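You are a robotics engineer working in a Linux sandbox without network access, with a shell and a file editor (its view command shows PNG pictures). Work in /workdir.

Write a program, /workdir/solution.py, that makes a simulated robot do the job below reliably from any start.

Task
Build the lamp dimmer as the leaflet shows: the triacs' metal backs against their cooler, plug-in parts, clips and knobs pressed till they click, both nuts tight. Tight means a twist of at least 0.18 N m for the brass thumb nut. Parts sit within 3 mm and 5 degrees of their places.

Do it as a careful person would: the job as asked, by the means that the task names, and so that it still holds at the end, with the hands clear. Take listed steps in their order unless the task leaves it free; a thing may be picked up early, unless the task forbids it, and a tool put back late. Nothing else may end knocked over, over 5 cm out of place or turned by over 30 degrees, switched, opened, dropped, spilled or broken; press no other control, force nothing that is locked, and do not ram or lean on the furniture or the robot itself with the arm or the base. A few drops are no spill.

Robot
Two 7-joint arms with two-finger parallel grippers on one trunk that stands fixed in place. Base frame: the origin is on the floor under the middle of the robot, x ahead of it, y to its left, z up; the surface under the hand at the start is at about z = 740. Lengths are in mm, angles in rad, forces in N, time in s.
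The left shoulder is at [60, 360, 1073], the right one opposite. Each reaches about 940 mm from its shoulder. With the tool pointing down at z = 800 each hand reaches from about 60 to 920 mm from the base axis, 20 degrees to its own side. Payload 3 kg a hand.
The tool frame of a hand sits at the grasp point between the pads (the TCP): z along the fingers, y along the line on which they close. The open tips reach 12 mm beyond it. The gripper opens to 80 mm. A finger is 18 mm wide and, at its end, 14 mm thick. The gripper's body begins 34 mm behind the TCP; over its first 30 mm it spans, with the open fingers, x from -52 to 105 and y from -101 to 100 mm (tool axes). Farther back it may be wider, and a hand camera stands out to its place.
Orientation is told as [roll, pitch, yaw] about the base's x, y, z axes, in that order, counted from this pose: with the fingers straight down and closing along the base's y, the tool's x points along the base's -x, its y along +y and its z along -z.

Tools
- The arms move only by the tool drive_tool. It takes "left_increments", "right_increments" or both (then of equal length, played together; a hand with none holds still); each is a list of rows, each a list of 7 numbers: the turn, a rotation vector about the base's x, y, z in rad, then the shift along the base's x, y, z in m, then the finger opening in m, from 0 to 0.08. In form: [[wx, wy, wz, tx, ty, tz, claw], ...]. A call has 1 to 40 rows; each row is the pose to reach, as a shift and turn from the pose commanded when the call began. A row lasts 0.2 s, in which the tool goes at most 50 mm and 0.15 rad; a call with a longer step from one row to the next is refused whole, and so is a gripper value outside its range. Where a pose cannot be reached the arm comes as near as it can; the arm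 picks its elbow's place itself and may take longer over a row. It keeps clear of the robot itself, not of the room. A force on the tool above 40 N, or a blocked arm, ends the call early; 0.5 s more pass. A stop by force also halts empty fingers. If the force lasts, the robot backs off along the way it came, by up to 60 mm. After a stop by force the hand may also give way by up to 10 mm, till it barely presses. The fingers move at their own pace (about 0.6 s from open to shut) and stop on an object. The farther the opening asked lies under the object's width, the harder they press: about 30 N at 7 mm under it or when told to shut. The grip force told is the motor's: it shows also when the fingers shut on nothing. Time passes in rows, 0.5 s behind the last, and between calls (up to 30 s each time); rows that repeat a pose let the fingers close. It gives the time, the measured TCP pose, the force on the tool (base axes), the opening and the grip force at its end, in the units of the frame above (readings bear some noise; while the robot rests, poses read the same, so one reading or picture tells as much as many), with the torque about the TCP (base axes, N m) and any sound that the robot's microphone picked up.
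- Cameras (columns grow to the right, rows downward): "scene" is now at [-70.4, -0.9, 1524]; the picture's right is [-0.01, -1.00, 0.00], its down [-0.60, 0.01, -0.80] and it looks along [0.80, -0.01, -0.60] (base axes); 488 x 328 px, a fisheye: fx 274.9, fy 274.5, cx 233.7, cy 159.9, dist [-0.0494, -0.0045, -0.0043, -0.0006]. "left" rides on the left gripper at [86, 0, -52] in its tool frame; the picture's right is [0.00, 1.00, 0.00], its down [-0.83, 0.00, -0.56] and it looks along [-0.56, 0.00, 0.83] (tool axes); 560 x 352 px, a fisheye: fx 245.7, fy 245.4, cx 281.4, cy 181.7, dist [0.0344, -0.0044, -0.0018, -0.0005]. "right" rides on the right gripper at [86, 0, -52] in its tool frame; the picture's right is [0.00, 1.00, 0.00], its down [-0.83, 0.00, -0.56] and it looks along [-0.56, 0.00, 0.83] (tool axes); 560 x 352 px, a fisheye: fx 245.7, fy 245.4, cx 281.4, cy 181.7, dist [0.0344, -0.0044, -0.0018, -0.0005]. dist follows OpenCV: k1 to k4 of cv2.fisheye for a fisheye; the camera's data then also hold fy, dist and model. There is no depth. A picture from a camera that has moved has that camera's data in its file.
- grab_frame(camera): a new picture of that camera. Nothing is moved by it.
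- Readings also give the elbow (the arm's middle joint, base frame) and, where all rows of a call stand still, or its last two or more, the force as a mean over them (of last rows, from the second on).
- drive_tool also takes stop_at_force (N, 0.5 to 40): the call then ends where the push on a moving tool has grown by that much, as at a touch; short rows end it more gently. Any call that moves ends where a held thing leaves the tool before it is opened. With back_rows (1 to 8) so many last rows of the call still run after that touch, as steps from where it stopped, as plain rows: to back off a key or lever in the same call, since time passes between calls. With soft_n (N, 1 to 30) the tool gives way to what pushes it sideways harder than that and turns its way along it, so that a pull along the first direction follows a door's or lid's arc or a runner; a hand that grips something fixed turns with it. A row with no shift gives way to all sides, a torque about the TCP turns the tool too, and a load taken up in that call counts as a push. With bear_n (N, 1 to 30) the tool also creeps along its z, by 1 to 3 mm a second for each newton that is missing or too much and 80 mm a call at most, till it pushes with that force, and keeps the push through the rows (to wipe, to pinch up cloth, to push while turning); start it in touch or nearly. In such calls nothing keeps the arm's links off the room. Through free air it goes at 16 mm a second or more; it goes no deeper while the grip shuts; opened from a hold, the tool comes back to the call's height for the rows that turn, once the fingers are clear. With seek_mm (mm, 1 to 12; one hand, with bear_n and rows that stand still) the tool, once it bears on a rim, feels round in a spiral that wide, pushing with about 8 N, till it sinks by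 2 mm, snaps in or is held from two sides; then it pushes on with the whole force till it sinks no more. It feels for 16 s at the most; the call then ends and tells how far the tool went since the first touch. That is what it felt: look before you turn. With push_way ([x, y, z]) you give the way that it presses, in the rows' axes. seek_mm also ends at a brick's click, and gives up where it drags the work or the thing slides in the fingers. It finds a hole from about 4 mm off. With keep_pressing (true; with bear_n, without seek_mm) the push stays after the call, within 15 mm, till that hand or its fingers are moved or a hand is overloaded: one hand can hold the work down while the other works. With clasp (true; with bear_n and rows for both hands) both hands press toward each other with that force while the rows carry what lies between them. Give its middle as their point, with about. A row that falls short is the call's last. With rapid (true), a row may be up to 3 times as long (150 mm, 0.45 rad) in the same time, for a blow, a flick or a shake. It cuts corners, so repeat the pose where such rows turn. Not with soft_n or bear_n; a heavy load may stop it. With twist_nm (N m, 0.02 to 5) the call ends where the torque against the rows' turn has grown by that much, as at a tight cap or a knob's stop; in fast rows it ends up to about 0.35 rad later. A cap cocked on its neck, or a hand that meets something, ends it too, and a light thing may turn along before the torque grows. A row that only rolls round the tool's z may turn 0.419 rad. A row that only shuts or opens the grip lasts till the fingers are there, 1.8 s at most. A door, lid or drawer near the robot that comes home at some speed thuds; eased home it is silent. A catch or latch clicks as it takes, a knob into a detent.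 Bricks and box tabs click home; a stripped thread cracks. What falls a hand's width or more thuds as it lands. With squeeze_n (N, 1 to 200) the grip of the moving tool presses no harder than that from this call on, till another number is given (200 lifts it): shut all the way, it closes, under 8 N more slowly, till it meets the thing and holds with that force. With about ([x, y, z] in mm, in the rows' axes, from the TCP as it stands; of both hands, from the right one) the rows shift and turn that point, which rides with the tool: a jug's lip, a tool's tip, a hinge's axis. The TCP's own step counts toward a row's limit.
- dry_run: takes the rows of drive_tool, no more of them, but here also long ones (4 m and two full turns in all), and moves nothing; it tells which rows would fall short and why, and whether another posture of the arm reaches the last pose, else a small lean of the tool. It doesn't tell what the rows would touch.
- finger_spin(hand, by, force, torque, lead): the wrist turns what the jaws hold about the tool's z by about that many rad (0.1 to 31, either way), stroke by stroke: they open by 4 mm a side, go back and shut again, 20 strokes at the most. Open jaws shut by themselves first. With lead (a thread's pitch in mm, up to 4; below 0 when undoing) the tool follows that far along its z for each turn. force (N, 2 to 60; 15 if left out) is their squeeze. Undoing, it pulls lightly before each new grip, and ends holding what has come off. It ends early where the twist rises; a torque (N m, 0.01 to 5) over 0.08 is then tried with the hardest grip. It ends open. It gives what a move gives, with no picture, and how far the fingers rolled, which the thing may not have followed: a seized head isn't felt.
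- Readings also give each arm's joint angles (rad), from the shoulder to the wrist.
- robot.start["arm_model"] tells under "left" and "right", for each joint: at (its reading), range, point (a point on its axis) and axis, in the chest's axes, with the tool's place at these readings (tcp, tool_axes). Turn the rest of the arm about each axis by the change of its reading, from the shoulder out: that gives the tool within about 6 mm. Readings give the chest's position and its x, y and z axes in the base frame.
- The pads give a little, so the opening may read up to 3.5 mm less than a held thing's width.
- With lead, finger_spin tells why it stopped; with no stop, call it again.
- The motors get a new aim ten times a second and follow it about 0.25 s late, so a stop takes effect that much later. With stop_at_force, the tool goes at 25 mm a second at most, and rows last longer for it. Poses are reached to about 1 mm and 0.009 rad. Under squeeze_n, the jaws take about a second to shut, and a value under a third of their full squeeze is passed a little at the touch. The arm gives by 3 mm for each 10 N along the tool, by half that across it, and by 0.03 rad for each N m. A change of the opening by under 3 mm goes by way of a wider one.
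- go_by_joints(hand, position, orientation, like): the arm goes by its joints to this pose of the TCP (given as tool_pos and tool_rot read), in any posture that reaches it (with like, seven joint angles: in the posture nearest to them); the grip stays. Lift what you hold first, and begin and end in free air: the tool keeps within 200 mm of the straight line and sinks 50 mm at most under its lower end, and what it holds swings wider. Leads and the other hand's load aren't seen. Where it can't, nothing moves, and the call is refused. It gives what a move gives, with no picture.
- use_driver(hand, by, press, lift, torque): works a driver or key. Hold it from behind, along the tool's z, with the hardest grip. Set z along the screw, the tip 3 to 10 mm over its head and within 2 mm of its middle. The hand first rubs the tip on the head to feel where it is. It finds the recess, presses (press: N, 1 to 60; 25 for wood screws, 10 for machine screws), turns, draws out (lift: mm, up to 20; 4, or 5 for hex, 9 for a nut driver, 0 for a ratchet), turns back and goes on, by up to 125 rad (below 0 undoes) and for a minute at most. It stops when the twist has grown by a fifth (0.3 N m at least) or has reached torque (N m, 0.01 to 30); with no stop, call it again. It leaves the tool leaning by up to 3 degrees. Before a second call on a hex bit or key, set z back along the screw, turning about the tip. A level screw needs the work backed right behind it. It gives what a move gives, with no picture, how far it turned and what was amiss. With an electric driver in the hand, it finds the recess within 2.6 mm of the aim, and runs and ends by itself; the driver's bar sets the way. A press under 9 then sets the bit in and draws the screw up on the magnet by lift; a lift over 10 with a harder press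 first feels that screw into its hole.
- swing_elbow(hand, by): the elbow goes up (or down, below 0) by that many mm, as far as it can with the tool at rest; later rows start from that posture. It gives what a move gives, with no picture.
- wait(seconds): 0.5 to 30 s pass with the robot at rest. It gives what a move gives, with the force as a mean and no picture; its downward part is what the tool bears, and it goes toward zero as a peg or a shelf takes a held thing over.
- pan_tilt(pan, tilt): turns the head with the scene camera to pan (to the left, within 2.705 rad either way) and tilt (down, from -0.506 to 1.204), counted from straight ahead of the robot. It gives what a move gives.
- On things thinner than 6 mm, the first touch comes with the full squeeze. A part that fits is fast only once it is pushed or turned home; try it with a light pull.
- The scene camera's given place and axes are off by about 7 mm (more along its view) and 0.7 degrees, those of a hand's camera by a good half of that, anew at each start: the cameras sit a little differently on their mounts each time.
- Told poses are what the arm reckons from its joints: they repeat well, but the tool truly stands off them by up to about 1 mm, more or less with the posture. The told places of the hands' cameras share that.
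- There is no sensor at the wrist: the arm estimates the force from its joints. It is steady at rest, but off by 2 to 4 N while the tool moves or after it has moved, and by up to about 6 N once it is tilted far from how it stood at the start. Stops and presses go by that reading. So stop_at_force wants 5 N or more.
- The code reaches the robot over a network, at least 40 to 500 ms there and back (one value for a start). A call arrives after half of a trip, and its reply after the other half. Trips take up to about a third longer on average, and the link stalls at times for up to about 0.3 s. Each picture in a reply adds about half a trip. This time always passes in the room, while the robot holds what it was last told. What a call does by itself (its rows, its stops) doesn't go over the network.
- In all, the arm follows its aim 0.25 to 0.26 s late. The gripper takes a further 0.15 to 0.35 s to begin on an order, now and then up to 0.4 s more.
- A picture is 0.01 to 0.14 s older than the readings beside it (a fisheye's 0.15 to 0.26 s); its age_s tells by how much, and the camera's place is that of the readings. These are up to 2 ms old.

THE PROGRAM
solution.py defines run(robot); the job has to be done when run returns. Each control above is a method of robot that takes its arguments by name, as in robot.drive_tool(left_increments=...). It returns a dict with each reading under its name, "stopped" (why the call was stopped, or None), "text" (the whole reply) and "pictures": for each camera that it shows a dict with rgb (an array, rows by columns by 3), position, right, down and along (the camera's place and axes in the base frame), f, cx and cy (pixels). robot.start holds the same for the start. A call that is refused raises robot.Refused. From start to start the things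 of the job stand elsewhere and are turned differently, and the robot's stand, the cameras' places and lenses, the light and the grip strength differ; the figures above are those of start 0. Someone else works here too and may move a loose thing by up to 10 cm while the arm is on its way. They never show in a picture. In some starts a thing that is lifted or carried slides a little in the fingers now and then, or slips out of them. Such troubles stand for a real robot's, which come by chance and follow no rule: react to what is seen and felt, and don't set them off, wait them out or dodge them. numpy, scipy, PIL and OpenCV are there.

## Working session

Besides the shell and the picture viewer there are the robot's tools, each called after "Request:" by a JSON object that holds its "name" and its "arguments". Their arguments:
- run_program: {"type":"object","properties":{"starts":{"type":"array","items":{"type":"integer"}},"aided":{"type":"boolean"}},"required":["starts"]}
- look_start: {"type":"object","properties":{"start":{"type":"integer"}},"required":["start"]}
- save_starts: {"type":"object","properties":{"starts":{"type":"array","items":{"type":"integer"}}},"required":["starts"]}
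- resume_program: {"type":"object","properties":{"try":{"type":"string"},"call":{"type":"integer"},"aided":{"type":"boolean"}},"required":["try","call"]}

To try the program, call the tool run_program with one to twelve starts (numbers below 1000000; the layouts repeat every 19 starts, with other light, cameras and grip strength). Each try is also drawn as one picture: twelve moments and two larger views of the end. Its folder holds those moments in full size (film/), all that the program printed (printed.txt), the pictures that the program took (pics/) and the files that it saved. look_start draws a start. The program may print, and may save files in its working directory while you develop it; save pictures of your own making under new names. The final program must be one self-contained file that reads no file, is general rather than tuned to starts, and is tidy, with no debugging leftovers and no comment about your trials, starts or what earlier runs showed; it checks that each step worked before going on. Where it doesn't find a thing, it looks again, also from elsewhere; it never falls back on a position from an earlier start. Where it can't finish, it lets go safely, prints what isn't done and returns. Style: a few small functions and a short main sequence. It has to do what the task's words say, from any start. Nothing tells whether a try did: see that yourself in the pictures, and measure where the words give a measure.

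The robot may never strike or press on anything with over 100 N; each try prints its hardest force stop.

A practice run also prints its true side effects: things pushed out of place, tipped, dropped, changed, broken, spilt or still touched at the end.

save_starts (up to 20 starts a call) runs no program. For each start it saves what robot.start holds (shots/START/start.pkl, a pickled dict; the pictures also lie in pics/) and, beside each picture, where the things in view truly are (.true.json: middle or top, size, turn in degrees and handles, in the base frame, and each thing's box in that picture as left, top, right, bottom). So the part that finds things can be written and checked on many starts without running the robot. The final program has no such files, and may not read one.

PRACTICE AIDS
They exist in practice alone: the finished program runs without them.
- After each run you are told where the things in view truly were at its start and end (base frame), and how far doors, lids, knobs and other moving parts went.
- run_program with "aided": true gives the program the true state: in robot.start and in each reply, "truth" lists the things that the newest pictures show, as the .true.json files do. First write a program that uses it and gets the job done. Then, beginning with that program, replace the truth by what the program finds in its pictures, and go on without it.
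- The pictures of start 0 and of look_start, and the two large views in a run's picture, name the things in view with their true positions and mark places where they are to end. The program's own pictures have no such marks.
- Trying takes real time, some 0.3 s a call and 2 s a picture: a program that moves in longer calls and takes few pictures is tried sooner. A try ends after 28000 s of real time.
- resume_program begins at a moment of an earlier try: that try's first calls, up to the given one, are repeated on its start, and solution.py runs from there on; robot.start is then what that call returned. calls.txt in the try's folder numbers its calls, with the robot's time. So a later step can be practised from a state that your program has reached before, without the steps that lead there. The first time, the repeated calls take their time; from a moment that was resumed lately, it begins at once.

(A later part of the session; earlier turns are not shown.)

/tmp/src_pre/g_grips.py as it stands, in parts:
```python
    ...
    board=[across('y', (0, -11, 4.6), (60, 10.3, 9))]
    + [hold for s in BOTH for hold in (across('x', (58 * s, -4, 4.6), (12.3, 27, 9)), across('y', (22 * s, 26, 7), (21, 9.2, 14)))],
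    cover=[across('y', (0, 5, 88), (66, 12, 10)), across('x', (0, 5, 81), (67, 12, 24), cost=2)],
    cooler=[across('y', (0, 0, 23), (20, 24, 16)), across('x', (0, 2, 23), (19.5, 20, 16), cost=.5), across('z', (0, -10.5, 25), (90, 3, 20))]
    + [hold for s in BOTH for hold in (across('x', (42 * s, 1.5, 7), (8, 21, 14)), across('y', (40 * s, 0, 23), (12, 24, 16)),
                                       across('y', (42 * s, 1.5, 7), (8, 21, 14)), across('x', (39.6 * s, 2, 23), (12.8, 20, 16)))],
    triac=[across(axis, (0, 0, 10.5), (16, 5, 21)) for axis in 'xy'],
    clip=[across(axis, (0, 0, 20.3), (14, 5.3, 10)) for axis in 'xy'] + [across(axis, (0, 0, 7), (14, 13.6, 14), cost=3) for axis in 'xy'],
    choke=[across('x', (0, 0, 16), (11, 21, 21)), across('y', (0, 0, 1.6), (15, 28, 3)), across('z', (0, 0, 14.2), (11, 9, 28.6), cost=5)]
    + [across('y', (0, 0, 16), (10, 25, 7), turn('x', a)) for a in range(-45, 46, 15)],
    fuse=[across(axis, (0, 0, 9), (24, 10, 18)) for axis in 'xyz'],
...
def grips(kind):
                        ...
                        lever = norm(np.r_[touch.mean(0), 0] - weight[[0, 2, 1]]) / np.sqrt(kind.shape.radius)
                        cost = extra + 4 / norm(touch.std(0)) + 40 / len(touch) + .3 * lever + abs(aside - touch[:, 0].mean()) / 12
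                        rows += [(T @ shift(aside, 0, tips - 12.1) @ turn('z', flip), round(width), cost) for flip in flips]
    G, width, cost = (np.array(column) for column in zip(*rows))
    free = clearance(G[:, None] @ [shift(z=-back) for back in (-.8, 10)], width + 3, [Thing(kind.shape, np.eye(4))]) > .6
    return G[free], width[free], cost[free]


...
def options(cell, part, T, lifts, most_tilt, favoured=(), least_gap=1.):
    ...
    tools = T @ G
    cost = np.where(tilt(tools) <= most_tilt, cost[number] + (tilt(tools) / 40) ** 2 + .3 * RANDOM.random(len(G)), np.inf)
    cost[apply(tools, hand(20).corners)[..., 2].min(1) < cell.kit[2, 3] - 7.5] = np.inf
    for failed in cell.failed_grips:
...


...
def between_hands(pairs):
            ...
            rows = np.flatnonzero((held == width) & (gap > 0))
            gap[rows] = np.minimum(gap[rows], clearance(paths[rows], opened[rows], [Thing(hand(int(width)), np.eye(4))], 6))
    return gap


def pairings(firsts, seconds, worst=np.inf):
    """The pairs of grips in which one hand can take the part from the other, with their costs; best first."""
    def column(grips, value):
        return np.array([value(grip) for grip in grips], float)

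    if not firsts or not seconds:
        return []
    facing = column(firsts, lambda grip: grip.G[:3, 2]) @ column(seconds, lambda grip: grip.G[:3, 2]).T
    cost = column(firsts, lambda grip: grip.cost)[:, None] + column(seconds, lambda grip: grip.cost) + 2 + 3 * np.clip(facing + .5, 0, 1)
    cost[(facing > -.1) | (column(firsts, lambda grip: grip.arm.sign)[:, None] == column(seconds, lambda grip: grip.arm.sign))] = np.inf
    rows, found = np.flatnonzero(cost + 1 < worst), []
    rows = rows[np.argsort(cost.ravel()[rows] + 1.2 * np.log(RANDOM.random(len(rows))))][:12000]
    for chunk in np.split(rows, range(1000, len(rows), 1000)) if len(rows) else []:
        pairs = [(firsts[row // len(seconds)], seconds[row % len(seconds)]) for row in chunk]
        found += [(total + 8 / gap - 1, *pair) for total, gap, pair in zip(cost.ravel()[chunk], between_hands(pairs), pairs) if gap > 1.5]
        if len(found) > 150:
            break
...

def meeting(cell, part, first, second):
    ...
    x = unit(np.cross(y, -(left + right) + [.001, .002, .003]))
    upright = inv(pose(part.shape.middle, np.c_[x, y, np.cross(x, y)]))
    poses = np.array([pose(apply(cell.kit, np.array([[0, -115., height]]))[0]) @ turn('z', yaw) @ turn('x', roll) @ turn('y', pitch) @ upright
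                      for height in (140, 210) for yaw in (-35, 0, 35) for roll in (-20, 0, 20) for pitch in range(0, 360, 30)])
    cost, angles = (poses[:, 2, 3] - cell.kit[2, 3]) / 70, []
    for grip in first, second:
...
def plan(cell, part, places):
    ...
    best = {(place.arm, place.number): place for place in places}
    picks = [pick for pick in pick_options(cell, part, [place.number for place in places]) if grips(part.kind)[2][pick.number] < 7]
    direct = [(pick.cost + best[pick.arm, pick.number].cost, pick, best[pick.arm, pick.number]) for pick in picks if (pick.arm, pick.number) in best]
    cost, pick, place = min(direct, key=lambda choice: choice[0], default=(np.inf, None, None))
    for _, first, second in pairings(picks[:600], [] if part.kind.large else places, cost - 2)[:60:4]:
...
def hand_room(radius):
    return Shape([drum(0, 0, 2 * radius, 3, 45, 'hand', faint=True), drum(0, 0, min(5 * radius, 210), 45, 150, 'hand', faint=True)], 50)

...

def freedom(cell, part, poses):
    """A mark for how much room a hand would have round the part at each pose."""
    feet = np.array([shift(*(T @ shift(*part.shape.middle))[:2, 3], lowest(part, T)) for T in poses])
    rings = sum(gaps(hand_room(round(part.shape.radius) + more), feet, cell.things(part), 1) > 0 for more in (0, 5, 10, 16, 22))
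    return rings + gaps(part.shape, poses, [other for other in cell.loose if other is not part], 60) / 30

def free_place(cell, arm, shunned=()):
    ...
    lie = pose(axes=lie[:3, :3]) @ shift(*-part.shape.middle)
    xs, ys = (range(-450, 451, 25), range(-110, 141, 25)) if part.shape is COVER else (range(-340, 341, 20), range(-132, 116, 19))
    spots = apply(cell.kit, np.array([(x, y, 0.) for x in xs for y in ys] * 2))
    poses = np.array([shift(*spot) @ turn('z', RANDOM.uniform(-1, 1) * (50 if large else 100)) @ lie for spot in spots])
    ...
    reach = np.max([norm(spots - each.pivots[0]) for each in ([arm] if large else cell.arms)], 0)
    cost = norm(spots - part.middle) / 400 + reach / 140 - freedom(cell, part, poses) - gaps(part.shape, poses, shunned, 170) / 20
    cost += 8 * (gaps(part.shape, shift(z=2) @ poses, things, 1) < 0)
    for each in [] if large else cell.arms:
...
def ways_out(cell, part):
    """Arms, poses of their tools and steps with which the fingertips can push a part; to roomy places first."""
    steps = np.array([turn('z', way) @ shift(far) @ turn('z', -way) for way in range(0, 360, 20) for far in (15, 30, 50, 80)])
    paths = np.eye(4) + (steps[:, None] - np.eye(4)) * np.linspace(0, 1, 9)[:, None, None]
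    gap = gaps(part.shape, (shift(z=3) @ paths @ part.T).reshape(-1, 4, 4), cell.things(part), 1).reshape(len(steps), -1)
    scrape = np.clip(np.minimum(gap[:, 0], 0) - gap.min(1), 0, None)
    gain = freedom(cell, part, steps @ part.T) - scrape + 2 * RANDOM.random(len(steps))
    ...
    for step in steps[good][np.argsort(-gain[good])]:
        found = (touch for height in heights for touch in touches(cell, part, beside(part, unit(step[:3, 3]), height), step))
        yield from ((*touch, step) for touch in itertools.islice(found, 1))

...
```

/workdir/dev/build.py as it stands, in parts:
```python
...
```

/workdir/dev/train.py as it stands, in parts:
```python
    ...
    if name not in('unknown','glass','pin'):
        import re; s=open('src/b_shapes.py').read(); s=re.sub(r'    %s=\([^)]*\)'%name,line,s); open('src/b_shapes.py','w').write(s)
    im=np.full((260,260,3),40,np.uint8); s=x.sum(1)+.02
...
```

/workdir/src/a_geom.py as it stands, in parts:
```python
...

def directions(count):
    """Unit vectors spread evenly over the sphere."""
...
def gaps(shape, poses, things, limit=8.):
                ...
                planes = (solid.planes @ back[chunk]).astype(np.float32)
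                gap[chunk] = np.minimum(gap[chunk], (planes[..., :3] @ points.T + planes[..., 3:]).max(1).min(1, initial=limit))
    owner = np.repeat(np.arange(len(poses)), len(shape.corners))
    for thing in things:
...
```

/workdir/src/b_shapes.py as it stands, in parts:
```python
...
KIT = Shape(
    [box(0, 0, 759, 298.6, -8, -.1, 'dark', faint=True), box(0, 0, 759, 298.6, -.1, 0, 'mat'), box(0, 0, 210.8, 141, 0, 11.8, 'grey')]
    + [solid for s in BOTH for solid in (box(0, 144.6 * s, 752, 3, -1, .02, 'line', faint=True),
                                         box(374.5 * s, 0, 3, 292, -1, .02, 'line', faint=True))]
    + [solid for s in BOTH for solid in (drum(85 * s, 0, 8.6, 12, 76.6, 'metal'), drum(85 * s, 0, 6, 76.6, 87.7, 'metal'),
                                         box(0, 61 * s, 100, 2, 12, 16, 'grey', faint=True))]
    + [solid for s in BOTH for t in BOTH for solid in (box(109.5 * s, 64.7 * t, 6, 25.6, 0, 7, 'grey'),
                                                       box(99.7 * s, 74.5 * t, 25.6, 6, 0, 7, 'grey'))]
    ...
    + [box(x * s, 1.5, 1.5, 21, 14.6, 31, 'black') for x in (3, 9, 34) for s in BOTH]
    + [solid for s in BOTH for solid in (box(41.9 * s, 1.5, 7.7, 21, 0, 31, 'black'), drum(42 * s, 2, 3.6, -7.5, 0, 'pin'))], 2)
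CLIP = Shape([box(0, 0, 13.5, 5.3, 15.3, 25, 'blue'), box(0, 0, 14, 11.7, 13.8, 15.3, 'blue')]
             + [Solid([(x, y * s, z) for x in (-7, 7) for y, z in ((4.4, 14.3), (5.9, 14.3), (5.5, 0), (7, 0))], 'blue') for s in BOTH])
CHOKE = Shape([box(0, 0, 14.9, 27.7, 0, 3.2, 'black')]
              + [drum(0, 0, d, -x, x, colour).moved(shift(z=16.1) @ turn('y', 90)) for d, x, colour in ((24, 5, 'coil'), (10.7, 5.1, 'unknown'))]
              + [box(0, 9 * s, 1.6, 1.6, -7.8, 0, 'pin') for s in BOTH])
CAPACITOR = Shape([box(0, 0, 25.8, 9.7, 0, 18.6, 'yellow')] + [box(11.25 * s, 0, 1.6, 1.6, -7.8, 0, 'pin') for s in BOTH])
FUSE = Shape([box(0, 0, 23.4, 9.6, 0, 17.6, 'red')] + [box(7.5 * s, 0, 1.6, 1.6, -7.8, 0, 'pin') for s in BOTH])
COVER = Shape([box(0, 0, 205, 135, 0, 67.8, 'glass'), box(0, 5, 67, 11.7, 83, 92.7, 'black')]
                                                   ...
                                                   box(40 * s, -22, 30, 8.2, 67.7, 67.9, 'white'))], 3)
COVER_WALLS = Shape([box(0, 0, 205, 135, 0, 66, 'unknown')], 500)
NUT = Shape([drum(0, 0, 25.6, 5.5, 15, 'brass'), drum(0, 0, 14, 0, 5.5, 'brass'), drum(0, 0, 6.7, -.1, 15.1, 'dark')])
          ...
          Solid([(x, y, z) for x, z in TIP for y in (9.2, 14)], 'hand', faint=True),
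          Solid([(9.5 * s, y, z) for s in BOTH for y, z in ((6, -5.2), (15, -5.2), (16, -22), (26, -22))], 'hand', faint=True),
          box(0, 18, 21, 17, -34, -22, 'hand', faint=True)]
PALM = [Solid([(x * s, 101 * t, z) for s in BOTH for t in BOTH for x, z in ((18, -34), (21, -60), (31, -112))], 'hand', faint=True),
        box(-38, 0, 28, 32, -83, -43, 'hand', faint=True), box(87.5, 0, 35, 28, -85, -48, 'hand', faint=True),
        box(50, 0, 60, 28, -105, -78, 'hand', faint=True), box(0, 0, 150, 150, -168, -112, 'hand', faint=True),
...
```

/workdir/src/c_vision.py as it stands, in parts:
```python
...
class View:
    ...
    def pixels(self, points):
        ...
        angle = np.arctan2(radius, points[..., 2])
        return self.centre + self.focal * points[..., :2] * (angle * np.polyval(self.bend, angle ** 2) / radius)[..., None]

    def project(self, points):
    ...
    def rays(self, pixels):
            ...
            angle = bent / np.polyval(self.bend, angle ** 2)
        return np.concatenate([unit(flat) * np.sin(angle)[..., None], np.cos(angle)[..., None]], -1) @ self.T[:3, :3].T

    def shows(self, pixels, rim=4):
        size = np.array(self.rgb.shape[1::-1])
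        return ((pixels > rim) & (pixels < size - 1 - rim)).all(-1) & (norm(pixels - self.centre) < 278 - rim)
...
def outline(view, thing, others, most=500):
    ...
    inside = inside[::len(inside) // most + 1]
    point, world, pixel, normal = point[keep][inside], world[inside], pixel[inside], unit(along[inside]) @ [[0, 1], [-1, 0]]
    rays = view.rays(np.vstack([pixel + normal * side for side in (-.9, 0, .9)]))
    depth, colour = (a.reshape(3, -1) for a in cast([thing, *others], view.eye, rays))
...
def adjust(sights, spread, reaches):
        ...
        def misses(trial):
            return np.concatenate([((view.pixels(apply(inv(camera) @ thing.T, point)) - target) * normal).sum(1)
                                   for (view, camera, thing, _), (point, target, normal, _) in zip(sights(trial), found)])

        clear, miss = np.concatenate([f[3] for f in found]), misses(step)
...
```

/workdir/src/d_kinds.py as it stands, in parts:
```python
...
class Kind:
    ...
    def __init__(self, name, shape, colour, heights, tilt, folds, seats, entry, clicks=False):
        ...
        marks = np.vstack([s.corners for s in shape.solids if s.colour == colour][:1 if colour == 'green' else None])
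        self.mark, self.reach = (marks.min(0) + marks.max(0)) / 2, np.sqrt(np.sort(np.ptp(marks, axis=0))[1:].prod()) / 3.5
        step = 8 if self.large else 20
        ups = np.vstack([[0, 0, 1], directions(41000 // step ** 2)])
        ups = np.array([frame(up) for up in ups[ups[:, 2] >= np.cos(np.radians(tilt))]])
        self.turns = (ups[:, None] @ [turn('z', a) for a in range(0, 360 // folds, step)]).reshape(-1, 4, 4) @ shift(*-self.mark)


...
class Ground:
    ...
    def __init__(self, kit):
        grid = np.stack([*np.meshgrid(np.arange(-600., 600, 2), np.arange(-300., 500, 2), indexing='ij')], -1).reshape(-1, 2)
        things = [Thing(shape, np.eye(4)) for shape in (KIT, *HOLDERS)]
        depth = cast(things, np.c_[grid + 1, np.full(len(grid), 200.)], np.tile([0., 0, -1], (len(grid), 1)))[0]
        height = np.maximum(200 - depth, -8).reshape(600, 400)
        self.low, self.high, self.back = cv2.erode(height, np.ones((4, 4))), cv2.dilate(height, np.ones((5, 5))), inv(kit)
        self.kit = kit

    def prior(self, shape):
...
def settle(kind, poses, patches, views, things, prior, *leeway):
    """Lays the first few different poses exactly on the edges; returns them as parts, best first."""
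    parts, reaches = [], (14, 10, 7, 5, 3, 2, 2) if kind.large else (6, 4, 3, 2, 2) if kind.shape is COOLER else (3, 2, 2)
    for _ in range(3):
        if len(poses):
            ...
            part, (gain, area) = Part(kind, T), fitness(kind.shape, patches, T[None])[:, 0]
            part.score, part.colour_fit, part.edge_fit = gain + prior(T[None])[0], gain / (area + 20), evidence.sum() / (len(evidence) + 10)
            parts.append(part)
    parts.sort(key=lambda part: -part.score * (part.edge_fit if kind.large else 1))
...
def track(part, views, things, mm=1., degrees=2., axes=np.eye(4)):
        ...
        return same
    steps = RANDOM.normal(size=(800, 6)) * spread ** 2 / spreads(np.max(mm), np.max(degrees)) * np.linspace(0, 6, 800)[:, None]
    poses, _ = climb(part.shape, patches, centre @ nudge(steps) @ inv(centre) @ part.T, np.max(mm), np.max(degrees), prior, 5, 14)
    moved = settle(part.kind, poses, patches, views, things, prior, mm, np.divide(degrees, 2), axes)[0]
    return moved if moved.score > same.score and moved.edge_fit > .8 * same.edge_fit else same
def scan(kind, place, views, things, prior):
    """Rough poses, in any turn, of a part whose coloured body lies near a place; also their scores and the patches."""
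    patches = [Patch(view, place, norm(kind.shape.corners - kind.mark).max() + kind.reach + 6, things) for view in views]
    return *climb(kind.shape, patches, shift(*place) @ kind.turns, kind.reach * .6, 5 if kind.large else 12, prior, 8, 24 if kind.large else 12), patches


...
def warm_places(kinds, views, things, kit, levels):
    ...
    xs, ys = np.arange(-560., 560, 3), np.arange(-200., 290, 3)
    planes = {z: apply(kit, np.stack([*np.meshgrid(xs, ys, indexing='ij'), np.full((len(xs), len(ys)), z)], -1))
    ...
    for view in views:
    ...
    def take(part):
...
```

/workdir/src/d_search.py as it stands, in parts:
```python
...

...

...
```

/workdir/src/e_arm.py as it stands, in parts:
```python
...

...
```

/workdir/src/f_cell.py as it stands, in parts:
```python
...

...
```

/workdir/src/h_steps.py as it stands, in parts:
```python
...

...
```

```bash
cd /workdir; cat > dev/tidy1.py <<'E'
import os,sys
D=sys.argv[1]
def sub(f,a,b):
    f=D+'/'+f+'.py'; s=open(f).read(); assert s.count(a)==1,(f,a,s.count(a)); open(f,'w').write(s.replace(a,b))
# geometry
sub('a_geom',"""                gap[chunk] = np.minimum(gap[chunk], (planes[..., :3] @ points.T + planes[..., 3:]).max(1).min(1, initial=limit))
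""","""                outside = (planes[..., :3] @ points.T + planes[..., 3:]).max(1)
                gap[chunk] = np.minimum(gap[chunk], outside.min(1, initial=limit))
""")
# shapes
sub('b_shapes',"""    [box(0, 0, 759, 298.6, -8, -.1, 'dark', faint=True), box(0, 0, 759, 298.6, -.1, 0, 'mat'), box(0, 0, 210.8, 141, 0, 11.8, 'grey')]
""","""    [box(0, 0, 759, 298.6, -8, -.1, 'dark', faint=True), box(0, 0, 759, 298.6, -.1, 0, 'mat'),
     box(0, 0, 210.8, 141, 0, 11.8, 'grey')]
""")
sub('b_shapes',"""    + [solid for s in BOTH for solid in (drum(85 * s, 0, 8.6, 12, 76.6, 'metal'), drum(85 * s, 0, 6, 76.6, 87.7, 'metal'),
""","""    + [solid for s in BOTH for solid in (drum(85 * s, 0, 8.6, 12, 76.6, 'metal'),
                                         drum(85 * s, 0, 6, 76.6, 87.7, 'metal'),
""")
sub('b_shapes',"""    + [solid for s in BOTH for solid in (box(41.9 * s, 1.5, 7.7, 21, 0, 31, 'black'), drum(42 * s, 2, 3.6, -7.5, 0, 'pin'))], 2)
""","""    + [solid for s in BOTH for solid in (box(41.9 * s, 1.5, 7.7, 21, 0, 31, 'black'),
                                         drum(42 * s, 2, 3.6, -7.5, 0, 'pin'))], 2)
""")
sub('b_shapes',"""             + [Solid([(x, y * s, z) for x in (-7, 7) for y, z in ((4.4, 14.3), (5.9, 14.3), (5.5, 0), (7, 0))], 'blue') for s in BOTH])
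""","""             + [Solid([(x, y * s, z) for x in (-7, 7) for y, z in ((4.4, 14.3), (5.9, 14.3), (5.5, 0), (7, 0))], 'blue')
                for s in BOTH])
""")
sub('b_shapes',"""@ turn('y', 90)) for d, x, colour in""","""@ turn('y', 90))
                 for d, x, colour in""")
sub('b_shapes',"""0, 18.6, 'yellow')] + [box""","""0, 18.6, 'yellow')]
                  + [box""")
sub('b_shapes',"""(16, -22), (26, -22))], 'hand', faint=True),""","""(16, -22), (26, -22))],
                'hand', faint=True),""")
sub('b_shapes',"""(31, -112))], 'hand', faint=True),""","""(31, -112))],
              'hand', faint=True),""")
sub('b_shapes',"COVER_WALLS = ","COVER_WALLS = ")
sub('b_shapes',"""Shape([box(0, 0, 205, 135, 0, 66, 'unknown')], 500)""","""Shape([box(0, 0, 205, 135, 0, 66, 'unknown')], 500)  # what spoils a view through the cover""")
# vision
sub('c_vision',"""        return self.centre + self.focal * points[..., :2] * (angle * np.polyval(self.bend, angle ** 2) / radius)[..., None]
""","""        bent = angle * np.polyval(self.bend, angle ** 2)
        return self.centre + self.focal * points[..., :2] * (bent / radius)[..., None]
""")
sub('c_vision',"""    point, world, pixel, normal = point[keep][inside], world[inside], pixel[inside], unit(along[inside]) @ [[0, 1], [-1, 0]]
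""","""    point, world, pixel = point[keep][inside], world[inside], pixel[inside]
    normal = unit(along[inside]) @ [[0, 1], [-1, 0]]
""")
sub('c_vision',"""            return np.concatenate([((view.pixels(apply(inv(camera) @ thing.T, point)) - target) * normal).sum(1)
                                   for (view, camera, thing, _), (point, target, normal, _) in zip(sights(trial), found)])
""","""            return np.concatenate([
                ((view.pixels(apply(inv(camera) @ thing.T, point)) - target) * normal).sum(1)
                for (view, camera, thing, _), (point, target, normal, _) in zip(sights(trial), found)])
""")
# kinds
sub('d_kinds',"""        self.mark, self.reach = (marks.min(0) + marks.max(0)) / 2, np.sqrt(np.sort(np.ptp(marks, axis=0))[1:].prod()) / 3.5
""","""        self.mark = (marks.min(0) + marks.max(0)) / 2
        self.reach = np.sqrt(np.sort(np.ptp(marks, axis=0))[1:].prod()) / 3.5
""")
sub('d_kinds',"""        self.turns = (ups[:, None] @ [turn('z', a) for a in range(0, 360 // folds, step)]).reshape(-1, 4, 4) @ shift(*-self.mark)
""","""        spins = [turn('z', angle) for angle in range(0, 360 // folds, step)]
        self.turns = (ups[:, None] @ spins).reshape(-1, 4, 4) @ shift(*-self.mark)
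""")
sub('d_kinds',"""        grid = np.stack([*np.meshgrid(np.arange(-600., 600, 2), np.arange(-300., 500, 2), indexing='ij')], -1).reshape(-1, 2)
""","""        grid = lattice(np.arange(-600., 600, 2), np.arange(-300., 500, 2), 200.).reshape(-1, 3) + [1, 1, 0]
""")
sub('d_kinds',"cast(things, np.c_[grid + 1, np.full(len(grid), 200.)], np.tile","cast(things, grid, np.tile")
sub('d_kinds',"""        self.low, self.high, self.back = cv2.erode(height, np.ones((4, 4))), cv2.dilate(height, np.ones((5, 5))), inv(kit)
        self.kit = kit
""","""        self.low, self.high = cv2.erode(height, np.ones((4, 4))), cv2.dilate(height, np.ones((5, 5)))
        self.kit, self.back = kit, inv(kit)
""")
sub('a_geom',"def directions(count):",'''def lattice(xs, ys, z=0.):
    """A table of points at one height."""
    return np.stack([*np.meshgrid(xs, ys, indexing='ij'), np.full((len(xs), len(ys)), z)], -1)


def directions(count):''')
sub('d_kinds',"""    parts, reaches = [], (14, 10, 7, 5, 3, 2, 2) if kind.large else (6, 4, 3, 2, 2) if kind.shape is COOLER else (3, 2, 2)
""","""    reaches = (14, 10, 7, 5, 3, 2, 2) if kind.large else (6, 4, 3, 2, 2) if kind.shape is COOLER else (3, 2, 2)
    parts = []
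""")
sub('d_kinds',"""            part.score, part.colour_fit, part.edge_fit = gain + prior(T[None])[0], gain / (area + 20), evidence.sum() / (len(evidence) + 10)
""","""            part.score = gain + prior(T[None])[0]
            part.colour_fit, part.edge_fit = gain / (area + 20), evidence.sum() / (len(evidence) + 10)
""")
sub('d_kinds',"""    steps = RANDOM.normal(size=(800, 6)) * spread ** 2 / spreads(np.max(mm), np.max(degrees)) * np.linspace(0, 6, 800)[:, None]
    poses, _ = climb(part.shape, patches, centre @ nudge(steps) @ inv(centre) @ part.T, np.max(mm), np.max(degrees), prior, 5, 14)
""","""    widest = np.max(mm), np.max(degrees)
    steps = RANDOM.normal(size=(800, 6)) * spread ** 2 / spreads(*widest) * np.linspace(0, 6, 800)[:, None]
    poses, _ = climb(part.shape, patches, centre @ nudge(steps) @ inv(centre) @ part.T, *widest, prior, 5, 14)
""")
sub('d_kinds',"""    patches = [Patch(view, place, norm(kind.shape.corners - kind.mark).max() + kind.reach + 6, things) for view in views]
    return *climb(kind.shape, patches, shift(*place) @ kind.turns, kind.reach * .6, 5 if kind.large else 12, prior, 8, 24 if kind.large else 12), patches
""","""    radius = norm(kind.shape.corners - kind.mark).max() + kind.reach + 6
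    patches = [Patch(view, place, radius, things) for view in views]
    degrees, rounds = (5, 24) if kind.large else (12, 12)
    poses, scores = climb(kind.shape, patches, shift(*place) @ kind.turns, kind.reach * .6, degrees, prior, 8, rounds)
    return poses, scores, patches
""")
sub('d_kinds',"""    planes = {z: apply(kit, np.stack([*np.meshgrid(xs, ys, indexing='ij'), np.full((len(xs), len(ys)), z)], -1))
              for kind in kinds for z in kind.heights + levels}
""","""    planes = {z: apply(kit, lattice(xs, ys, z)) for kind in kinds for z in kind.heights + levels}
""")
sub('d_kinds',"""            weight = (cv2.remap(depth.reshape(grid.shape[:2]), where, None, cv2.INTER_NEAREST) > far - 25) * (250 / far) ** 3
""","""            in_sight = cv2.remap(depth.reshape(grid.shape[:2]), where, None, cv2.INTER_NEAREST) > far - 25
            weight = in_sight * (250 / far) ** 3
""")
sub('d_kinds',"""                heat[kind, z] += weight * cv2.remap(np.maximum(gain[:, kind.colour], -.5).reshape(grid.shape[:2]), where, None, cv2.INTER_LINEAR)
""","""                warmth = np.maximum(gain[:, kind.colour], -.5).reshape(grid.shape[:2])
                heat[kind, z] += weight * cv2.remap(warmth, where, None, cv2.INTER_LINEAR)
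""")
sub('d_kinds',"""        if part.kind in wanted and not overlaps(part, found + things + [old for old in ruled_out if old.kind is part.kind]):
""","""        false = [other for other in ruled_out if other.kind is part.kind]
        if part.kind in wanted and not overlaps(part, found + things + false):
""")
sub('d_kinds',"""for other in parts) or gaps(part.shape, part.T[None], parts)[0] < -3
""","""for other in parts)
            or gaps(part.shape, part.T[None], parts)[0] < -3
""")
sub('d_kinds',"""            if part.is_there:
                take(part) if part.edge_fit > .38 else doubtful.append(part)
""","""            if part.is_there and part.edge_fit > .38:
                take(part)
            elif part.is_there:
                doubtful.append(part)
""")
sub('d_search',"""    off = (tones(rgb) @ scale.reshape(-1, 3).T).reshape(len(rgb), len(TINT), 3) - (scale @ tones(TINT)[..., None])[..., 0]
""","""    scaled = (tones(rgb) @ scale.reshape(-1, 3).T).reshape(len(rgb), len(TINT), 3)
    off = scaled - (scale @ tones(TINT)[..., None])[..., 0]
""")
sub('d_search',"""    expected = np.where(known == COLOUR['unknown'], anything, np.maximum(likely[np.arange(len(known)), known], ground - 1.5))
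""","""    as_known = np.maximum(likely[np.arange(len(known)), known], ground - 1.5)
    expected = np.where(known == COLOUR['unknown'], anything, as_known)
""")
sub('d_search',"""        self.depth, self.back, self.edges = (depth * rays[..., 2].ravel() + 2).astype(np.float32), inv(camera), ridges(rgb)
""","""        self.depth = (depth * rays[..., 2].ravel() + 2).astype(np.float32)
        self.back, self.edges = inv(camera), ridges(rgb)
""")
sub('d_search',"""        trials = (poses[:, None] @ centre @ nudge(steps.reshape(-1, 6)).reshape(-1, count, 4, 4) @ inv(centre)).reshape(-1, 4, 4)
""","""        moves = nudge(steps.reshape(-1, 6)).reshape(-1, count, 4, 4)
        trials = (poses[:, None] @ centre @ moves @ inv(centre)).reshape(-1, 4, 4)
""")
# arm
sub('e_arm',"""        model, chest = robot.start['arm_model'][side], pose(robot.start['chest position'], np.array(robot.start['chest axes']).T)
""","""        model = robot.start['arm_model'][side]
        chest = pose(robot.start['chest position'], np.array(robot.start['chest axes']).T)
""")
sub('e_arm',"""        return steps[:, 6] @ self.rest, (turns @ self.pivots[..., None])[..., 0] + steps[..., :3, 3], (turns @ self.axes[..., None])[..., 0]
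""","""        pivots = (turns @ self.pivots[..., None])[..., 0] + steps[..., :3, 3]
        return steps[:, 6] @ self.rest, pivots, (turns @ self.axes[..., None])[..., 0]
""")
sub('e_arm',"""            miss = np.c_[(goal[:, :3, 3] - tool[:, :3, 3]) / 300, unit(twist) * np.radians(apart(tool, goal)[1])[:, None]]
""","""            miss = np.c_[(goal - tool)[:, :3, 3] / 300, unit(twist) * np.radians(apart(tool, goal)[1])[:, None]]
""")
sub('e_arm',"""        cost = np.abs(q[:, 2]) + .1 * np.abs(q - self.q).sum(1) + 3 * np.abs(q - np.clip(q, low + .25, high - .25)).sum(1)
""","""        cramped = np.abs(q - np.clip(q, low + .25, high - .25)).sum(1)
        cost = np.abs(q[:, 2]) + .1 * np.abs(q - self.q).sum(1) + 3 * cramped
""")
sub('e_arm',"""            path += [pose(last[:3, 3] + (T[:3, 3] - last[:3, 3]) * k, Rotation.from_rotvec(spin * k).as_matrix() @ last[:3, :3])
""","""            path += [pose(last[:3, 3] + (T - last)[:3, 3] * k, Rotation.from_rotvec(spin * k).as_matrix() @ last[:3, :3])
""".replace("(T - last)[:3, 3] * k","way * k"))
sub('e_arm',"""            spin = Rotation.from_matrix(T[:3, :3] @ last[:3, :3].T).as_rotvec()
            count = int(max(norm(T[:3, 3] - last[:3, 3]) / pace""","""            way, spin = (T - last)[:3, 3], Rotation.from_matrix(T[:3, :3] @ last[:3, :3].T).as_rotvec()
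            count = int(max(norm(way) / pace""")
# cell
sub('f_cell',"""        if self.is_parked(other) and other.T[2, 3] < 1200 and arm.room(np.linspace(arm.q, q, 9), other.body(), 50).min() < 50:
""","""        parked_low = self.is_parked(other) and other.T[2, 3] < 1200
        if parked_low and arm.room(np.linspace(arm.q, q, 9), other.body(), 50).min() < 50:
""")
sub('f_cell',"""12, 12, 6]) + 2) for a, b in""","""12, 12, 6]) + 2)
                              for a, b in""")
sub('f_cell',"""        cost = 2.5 * np.log(VIEW_RANGES) + apart(tools, arm.T)[1] / 150 + 2 * (1 - VIEW_SPOTS[:, 2]) + (1 + tools[:, 2, 2])
""","""        cost = 2.5 * np.log(VIEW_RANGES) + apart(tools, arm.T)[1] / 150 + 2 * (1 - VIEW_SPOTS[:, 2])
        cost += 1 + tools[:, 2, 2]
""")
sub('f_cell',"""            chunk = chunk[gaps(hand(round(arm.width)), tools[chunk], things, 20) >= 20] if cost[chunk[0]] + 1.5 < best[0] else []
""","""            if cost[chunk[0]] + 1.5 >= best[0]:
                break
            chunk = chunk[gaps(hand(round(arm.width)), tools[chunk], things, 20) >= 20]
""")
sub('f_cell',"""    points = apply(cell.kit, np.array([(x, y, 0.) for x in range(-360, 361, 15) for y in range(-135, 136, 15) if abs(x) > 130 or abs(y) > 95]))
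""","""    points = apply(cell.kit, np.array([(x, y, 0.) for x in range(-360, 361, 15) for y in range(-135, 136, 15)
                                       if abs(x) > 130 or abs(y) > 95]))
""")
sub('f_cell',"""kit_things[1:] + view.hands), (view,""","""kit_things[1:] + view.hands),
                     (view,""")
sub('f_cell',"""    points = apply(T, np.stack([*np.meshgrid(xs, ys, indexing='ij'), np.zeros((len(xs), len(ys)))], -1))
""","""    points = apply(T, lattice(xs, ys))
""")
# grips
sub('g_grips',"""(12.3, 27, 9)), across('y', (22""","""(12.3, 27, 9)),
                                       across('y', (22""")
sub('g_grips',"""(19.5, 20, 16), cost=.5), across""","""(19.5, 20, 16), cost=.5),
            across""")
sub('g_grips',"""    + [hold for s in BOTH for hold in (across('x', (42 * s, 1.5, 7), (8, 21, 14)), across('y', (40 * s, 0, 23), (12, 24, 16)),
                                       across('y', (42 * s, 1.5, 7), (8, 21, 14)), across('x', (39.6 * s, 2, 23), (12.8, 20, 16)))],
""","""    + [hold for s in BOTH for hold in (
        across('x', (42 * s, 1.5, 7), (8, 21, 14)), across('y', (40 * s, 0, 23), (12, 24, 16)),
        across('y', (42 * s, 1.5, 7), (8, 21, 14)), across('x', (39.6 * s, 2, 23), (12.8, 20, 16)))],
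""")
sub('g_grips',"""(14, 5.3, 10)) for axis in 'xy'] + [across""","""(14, 5.3, 10)) for axis in 'xy']
    + [across""")
sub('g_grips',"""(15, 28, 3)), across('z'""","""(15, 28, 3)),
           across('z'""")
sub('g_grips',"""                        cost = extra + 4 / norm(touch.std(0)) + 40 / len(touch) + .3 * lever + abs(aside - touch[:, 0].mean()) / 12
                        rows += [(T @ shift(aside, 0, tips - 12.1) @ turn('z', flip), round(width), cost) for flip in flips]
""","""                        cost = extra + 4 / norm(touch.std(0)) + 40 / len(touch) + .3 * lever
                        cost += abs(aside - touch[:, 0].mean()) / 12
                        tool = T @ shift(aside, 0, tips - 12.1)
                        rows += [(tool @ turn('z', flip), round(width), cost) for flip in flips]
""")
sub('g_grips',"""    free = clearance(G[:, None] @ [shift(z=-back) for back in (-.8, 10)], width + 3, [Thing(kind.shape, np.eye(4))]) > .6
""","""    paths = G[:, None] @ [shift(z=-back) for back in (-.8, 10)]
    free = clearance(paths, width + 3, [Thing(kind.shape, np.eye(4))]) > .6
""")
sub('g_grips',"""    cost = np.where(tilt(tools) <= most_tilt, cost[number] + (tilt(tools) / 40) ** 2 + .3 * RANDOM.random(len(G)), np.inf)
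""","""    cost = cost[number] + (tilt(tools) / 40) ** 2 + .3 * RANDOM.random(len(G))
    cost[tilt(tools) > most_tilt] = np.inf
""")
sub('g_grips',"""            gap[rows] = np.minimum(gap[rows], clearance(paths[rows], opened[rows], [Thing(hand(int(width)), np.eye(4))], 6))
""","""            holder = Thing(hand(int(width)), np.eye(4))
            gap[rows] = np.minimum(gap[rows], clearance(paths[rows], opened[rows], [holder], 6))
""")
s=open(D+'/g_grips.py').read(); i=s.index("    def column(grips, value):"); j=s.index("    rows, found = np.flatnonzero(cost + 1 < worst)")
open(D+'/g_grips.py','w').write(s[:i]+"""    if not firsts or not seconds:
        return []
    a, b = (np.array([[*grip.G[:3, 2], grip.cost, grip.arm.sign] for grip in each]) for each in (firsts, seconds))
    facing = a[:, :3] @ b[:, :3].T
    cost = a[:, 3, None] + b[:, 3] + 2 + 3 * np.clip(facing + .5, 0, 1)
    cost[(facing > -.1) | (a[:, 4, None] == b[:, 4])] = np.inf
"""+s[j:])
sub('g_grips',"""        found += [(total + 8 / gap - 1, *pair) for total, gap, pair in""","""        found += [(total + 8 / gap - 1, *pair)
                  for total, gap, pair in""")
sub('g_grips',"""    upright = inv(pose(part.shape.middle, np.c_[x, y, np.cross(x, y)]))
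    poses = np.array([pose(apply(cell.kit, np.array([[0, -115., height]]))[0]) @ turn('z', yaw) @ turn('x', roll) @ turn('y', pitch) @ upright
                      for height in (140, 210) for yaw in (-35, 0, 35) for roll in (-20, 0, 20) for pitch in range(0, 360, 30)])
""","""    level = inv(pose(part.shape.middle, np.c_[x, y, np.cross(x, y)]))
    poses = np.array([pose(place) @ turn('z', yaw) @ turn('x', roll) @ turn('y', pitch) @ level
                      for place in apply(cell.kit, np.array([[0, -115., 140], [0, -115., 210]]))
                      for yaw in (-35, 0, 35) for roll in (-20, 0, 20) for pitch in range(0, 360, 30)])
""")
sub('g_grips',"""for place in places]) if grips(part.kind)[2]""","""for place in places])
             if grips(part.kind)[2]""")
sub('g_grips',"""best[pick.arm, pick.number]) for pick in picks if""","""best[pick.arm, pick.number])
              for pick in picks if""")
sub('g_grips',"""    return Shape([drum(0, 0, 2 * radius, 3, 45, 'hand', faint=True), drum(""",'''    """The space that a hand needs to take a part of some size."""
    return Shape([drum(0, 0, 2 * radius, 3, 45, 'hand', faint=True),
                  drum(''')
sub('g_grips',"""cell.things(part), 1) > 0 for more in""","""cell.things(part), 1) > 0
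                for more in""")
sub('g_grips',"""    xs, ys = (range(-450, 451, 25), range(-110, 141, 25)) if part.shape is COVER else (range(-340, 341, 20), range(-132, 116, 19))
""","""    xs = range(-450, 451, 25) if part.shape is COVER else range(-340, 341, 20)
    ys = range(-110, 141, 25) if part.shape is COVER else range(-132, 116, 19)
""")
sub('g_grips',"""freedom(cell, part, poses) - gaps(part.shape, poses, shunned, 170) / 20
""","""freedom(cell, part, poses)
    cost -= gaps(part.shape, poses, shunned, 170) / 20
""")
sub('g_grips',"""@ turn('z', -way) for way in range(0, 360, 20)""","""@ turn('z', -way)
                      for way in range(0, 360, 20)""")
sub('g_grips',"""    gap = gaps(part.shape, (shift(z=3) @ paths @ part.T).reshape(-1, 4, 4), cell.things(part), 1).reshape(len(steps), -1)
""","""    poses = (shift(z=3) @ paths @ part.T).reshape(-1, 4, 4)
    gap = gaps(part.shape, poses, cell.things(part), 1).reshape(len(steps), -1)
""")
sub('g_grips',"""        found = (touch for height in heights for touch in touches""","""        found = (touch for height in heights
                 for touch in touches""")
# steps
sub('h_steps',"""                part.T, target = best.T, np.vstack([apply(each.T, points[telling | ~telling.any()][::6]) for each in [best] + rivals])
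""","""                target = np.vstack([apply(each.T, points[telling | ~telling.any()][::6]) for each in [best] + rivals])
                part.T = best.T
""")
sub('h_steps',"""        known = sorted((part for part in cell.loose if part.kind is kind), key=lambda part: apart(part.T, seats)[0].min())
""","""        known = [part for part in cell.loose if part.kind is kind]
        known.sort(key=lambda part: apart(part.T, seats)[0].min())
""")
sub('h_steps','''"""The ways to get a part out of a tight spot, with their costs: to lift it, to push it or to lift a neighbour away."""''','''"""The ways to free a part in a tight spot, with their costs: to lift it, to push it or to move a neighbour."""''')
sub('h_steps',"""    for _, remedy, *details in sorted(remedies(cell, part, views), key=lambda choice: choice[0] + 2 * RANDOM.random())[:1]:
""","""    choices = sorted(remedies(cell, part, views), key=lambda choice: choice[0] + 2 * RANDOM.random())
    for _, remedy, *details in choices[:1]:
""")
sub('h_steps',"""shift(z=up) @ thing.T) for thing in arm.body()""","""shift(z=up) @ thing.T)
           for thing in arm.body()""")
E
rm -rf /tmp/t17; cp -r /tmp/src_017 /tmp/t17; python3 dev/tidy1.py /tmp/t17 && python3 dev/tidy1.py src; awk 'length($0)>120 {print FILENAME":"FNR": "$0}' src/*.py
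cat /tmp/t17/*.py > /tmp/t17.py
cat > dev/same.py <<'E'
import sys,os,pickle,numpy as np
src,rec=sys.argv[1:3]
def stream(f):
    f=open(f,'rb')
    while True:
        try: yield pickle.load(f)
        except EOFError: return
L=stream(rec); start=next(L); N=[0]
class R:
    class Refused(Exception): pass
    def __getattr__(s,name):
        def call(**k):
            n,kw,r=next(L); N[0]+=1
            assert n==name,(N,n,name)
            if kw is not None:
                for key in kw:
                    if not isinstance(kw[key],str): assert np.shape(kw[key])==np.shape(k[key]) and np.allclose(kw[key],k[key],atol=1e-4),(N,key,kw[key],k[key])
            if isinstance(r,str): raise R.Refused(r)
            return r
        return call
R.start=start; g={'__name__':'sol'}; exec(compile(open(src).read(),src,'exec'),g); g['run'](R()); print('same',N)
E
export OMP_NUM_THREADS=1 OPENBLAS_NUM_THREADS=1; (time python3 dev/same.py /tmp/t17.py runs/017_start25/record.bin) 2>&1 | tail -n 8 | cut -c1-400 & (python3 dev/same.py /tmp/t17.py runs/017_start22/record.bin) 2>&1 | tail -n 4| cut -c1-400; wait
```

```text
Starting again with the choke: the choke had no room to be taken
Starting again with the capacitor: the right arm did not get there: stopped (left hand): the held thing left the tool; the commanded pose is now the measured one
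Starting again with the nut: the left arm did not get there: stopped (left hand): the held thing left the tool; the commanded pose is now the measured one
same [1160]
  File "/workdir/dev/same.py", line 17, in call
    if not isinstance(kw[key],str): assert np.shape(kw[key])==np.shape(k[key]) and np.allclose(kw[key],k[key],atol=1e-4),(N,key,kw[key],k[key])
                                           ^^^^^^^^^^^^^^^^^^^^^^^^^^^^^^^^^^^^^^^^^^^^^^^^^^^^^^^^^^^^^^^^^^^^^^^^^^^^^
AssertionError: ([870], 'right_increments', [[0.0, 0.0, 0.0, 1.4246710143083874e-05, 0.004598630683184503, 0.01946413093027593, 0.019], [0.0, 0.0, 0.0, 2.849342028616775e-05, 0.009197261366369006, 0.03892826186055186, 0.019], [0.0, 0.0, 0.0, 4.274013042925162e-05, 0.013795892049553508, 0.058392392790827786, 0.019]], [[0.0, 0.0, 0.0, 7.123355071485094e-06, 0.002299315341592255, 0.009732065465138022

real	4m10.292s
user	4m8.062s
sys	0m0.895s
```

```bash
cd /workdir; python3 dev/build.py hooks; rm -rf /tmp/src_018; cp -r src /tmp/src_018; df -h /workdir | tail -1
```

```text
2130 lines
/dev/vda        252G   11G   71G  14% /
```

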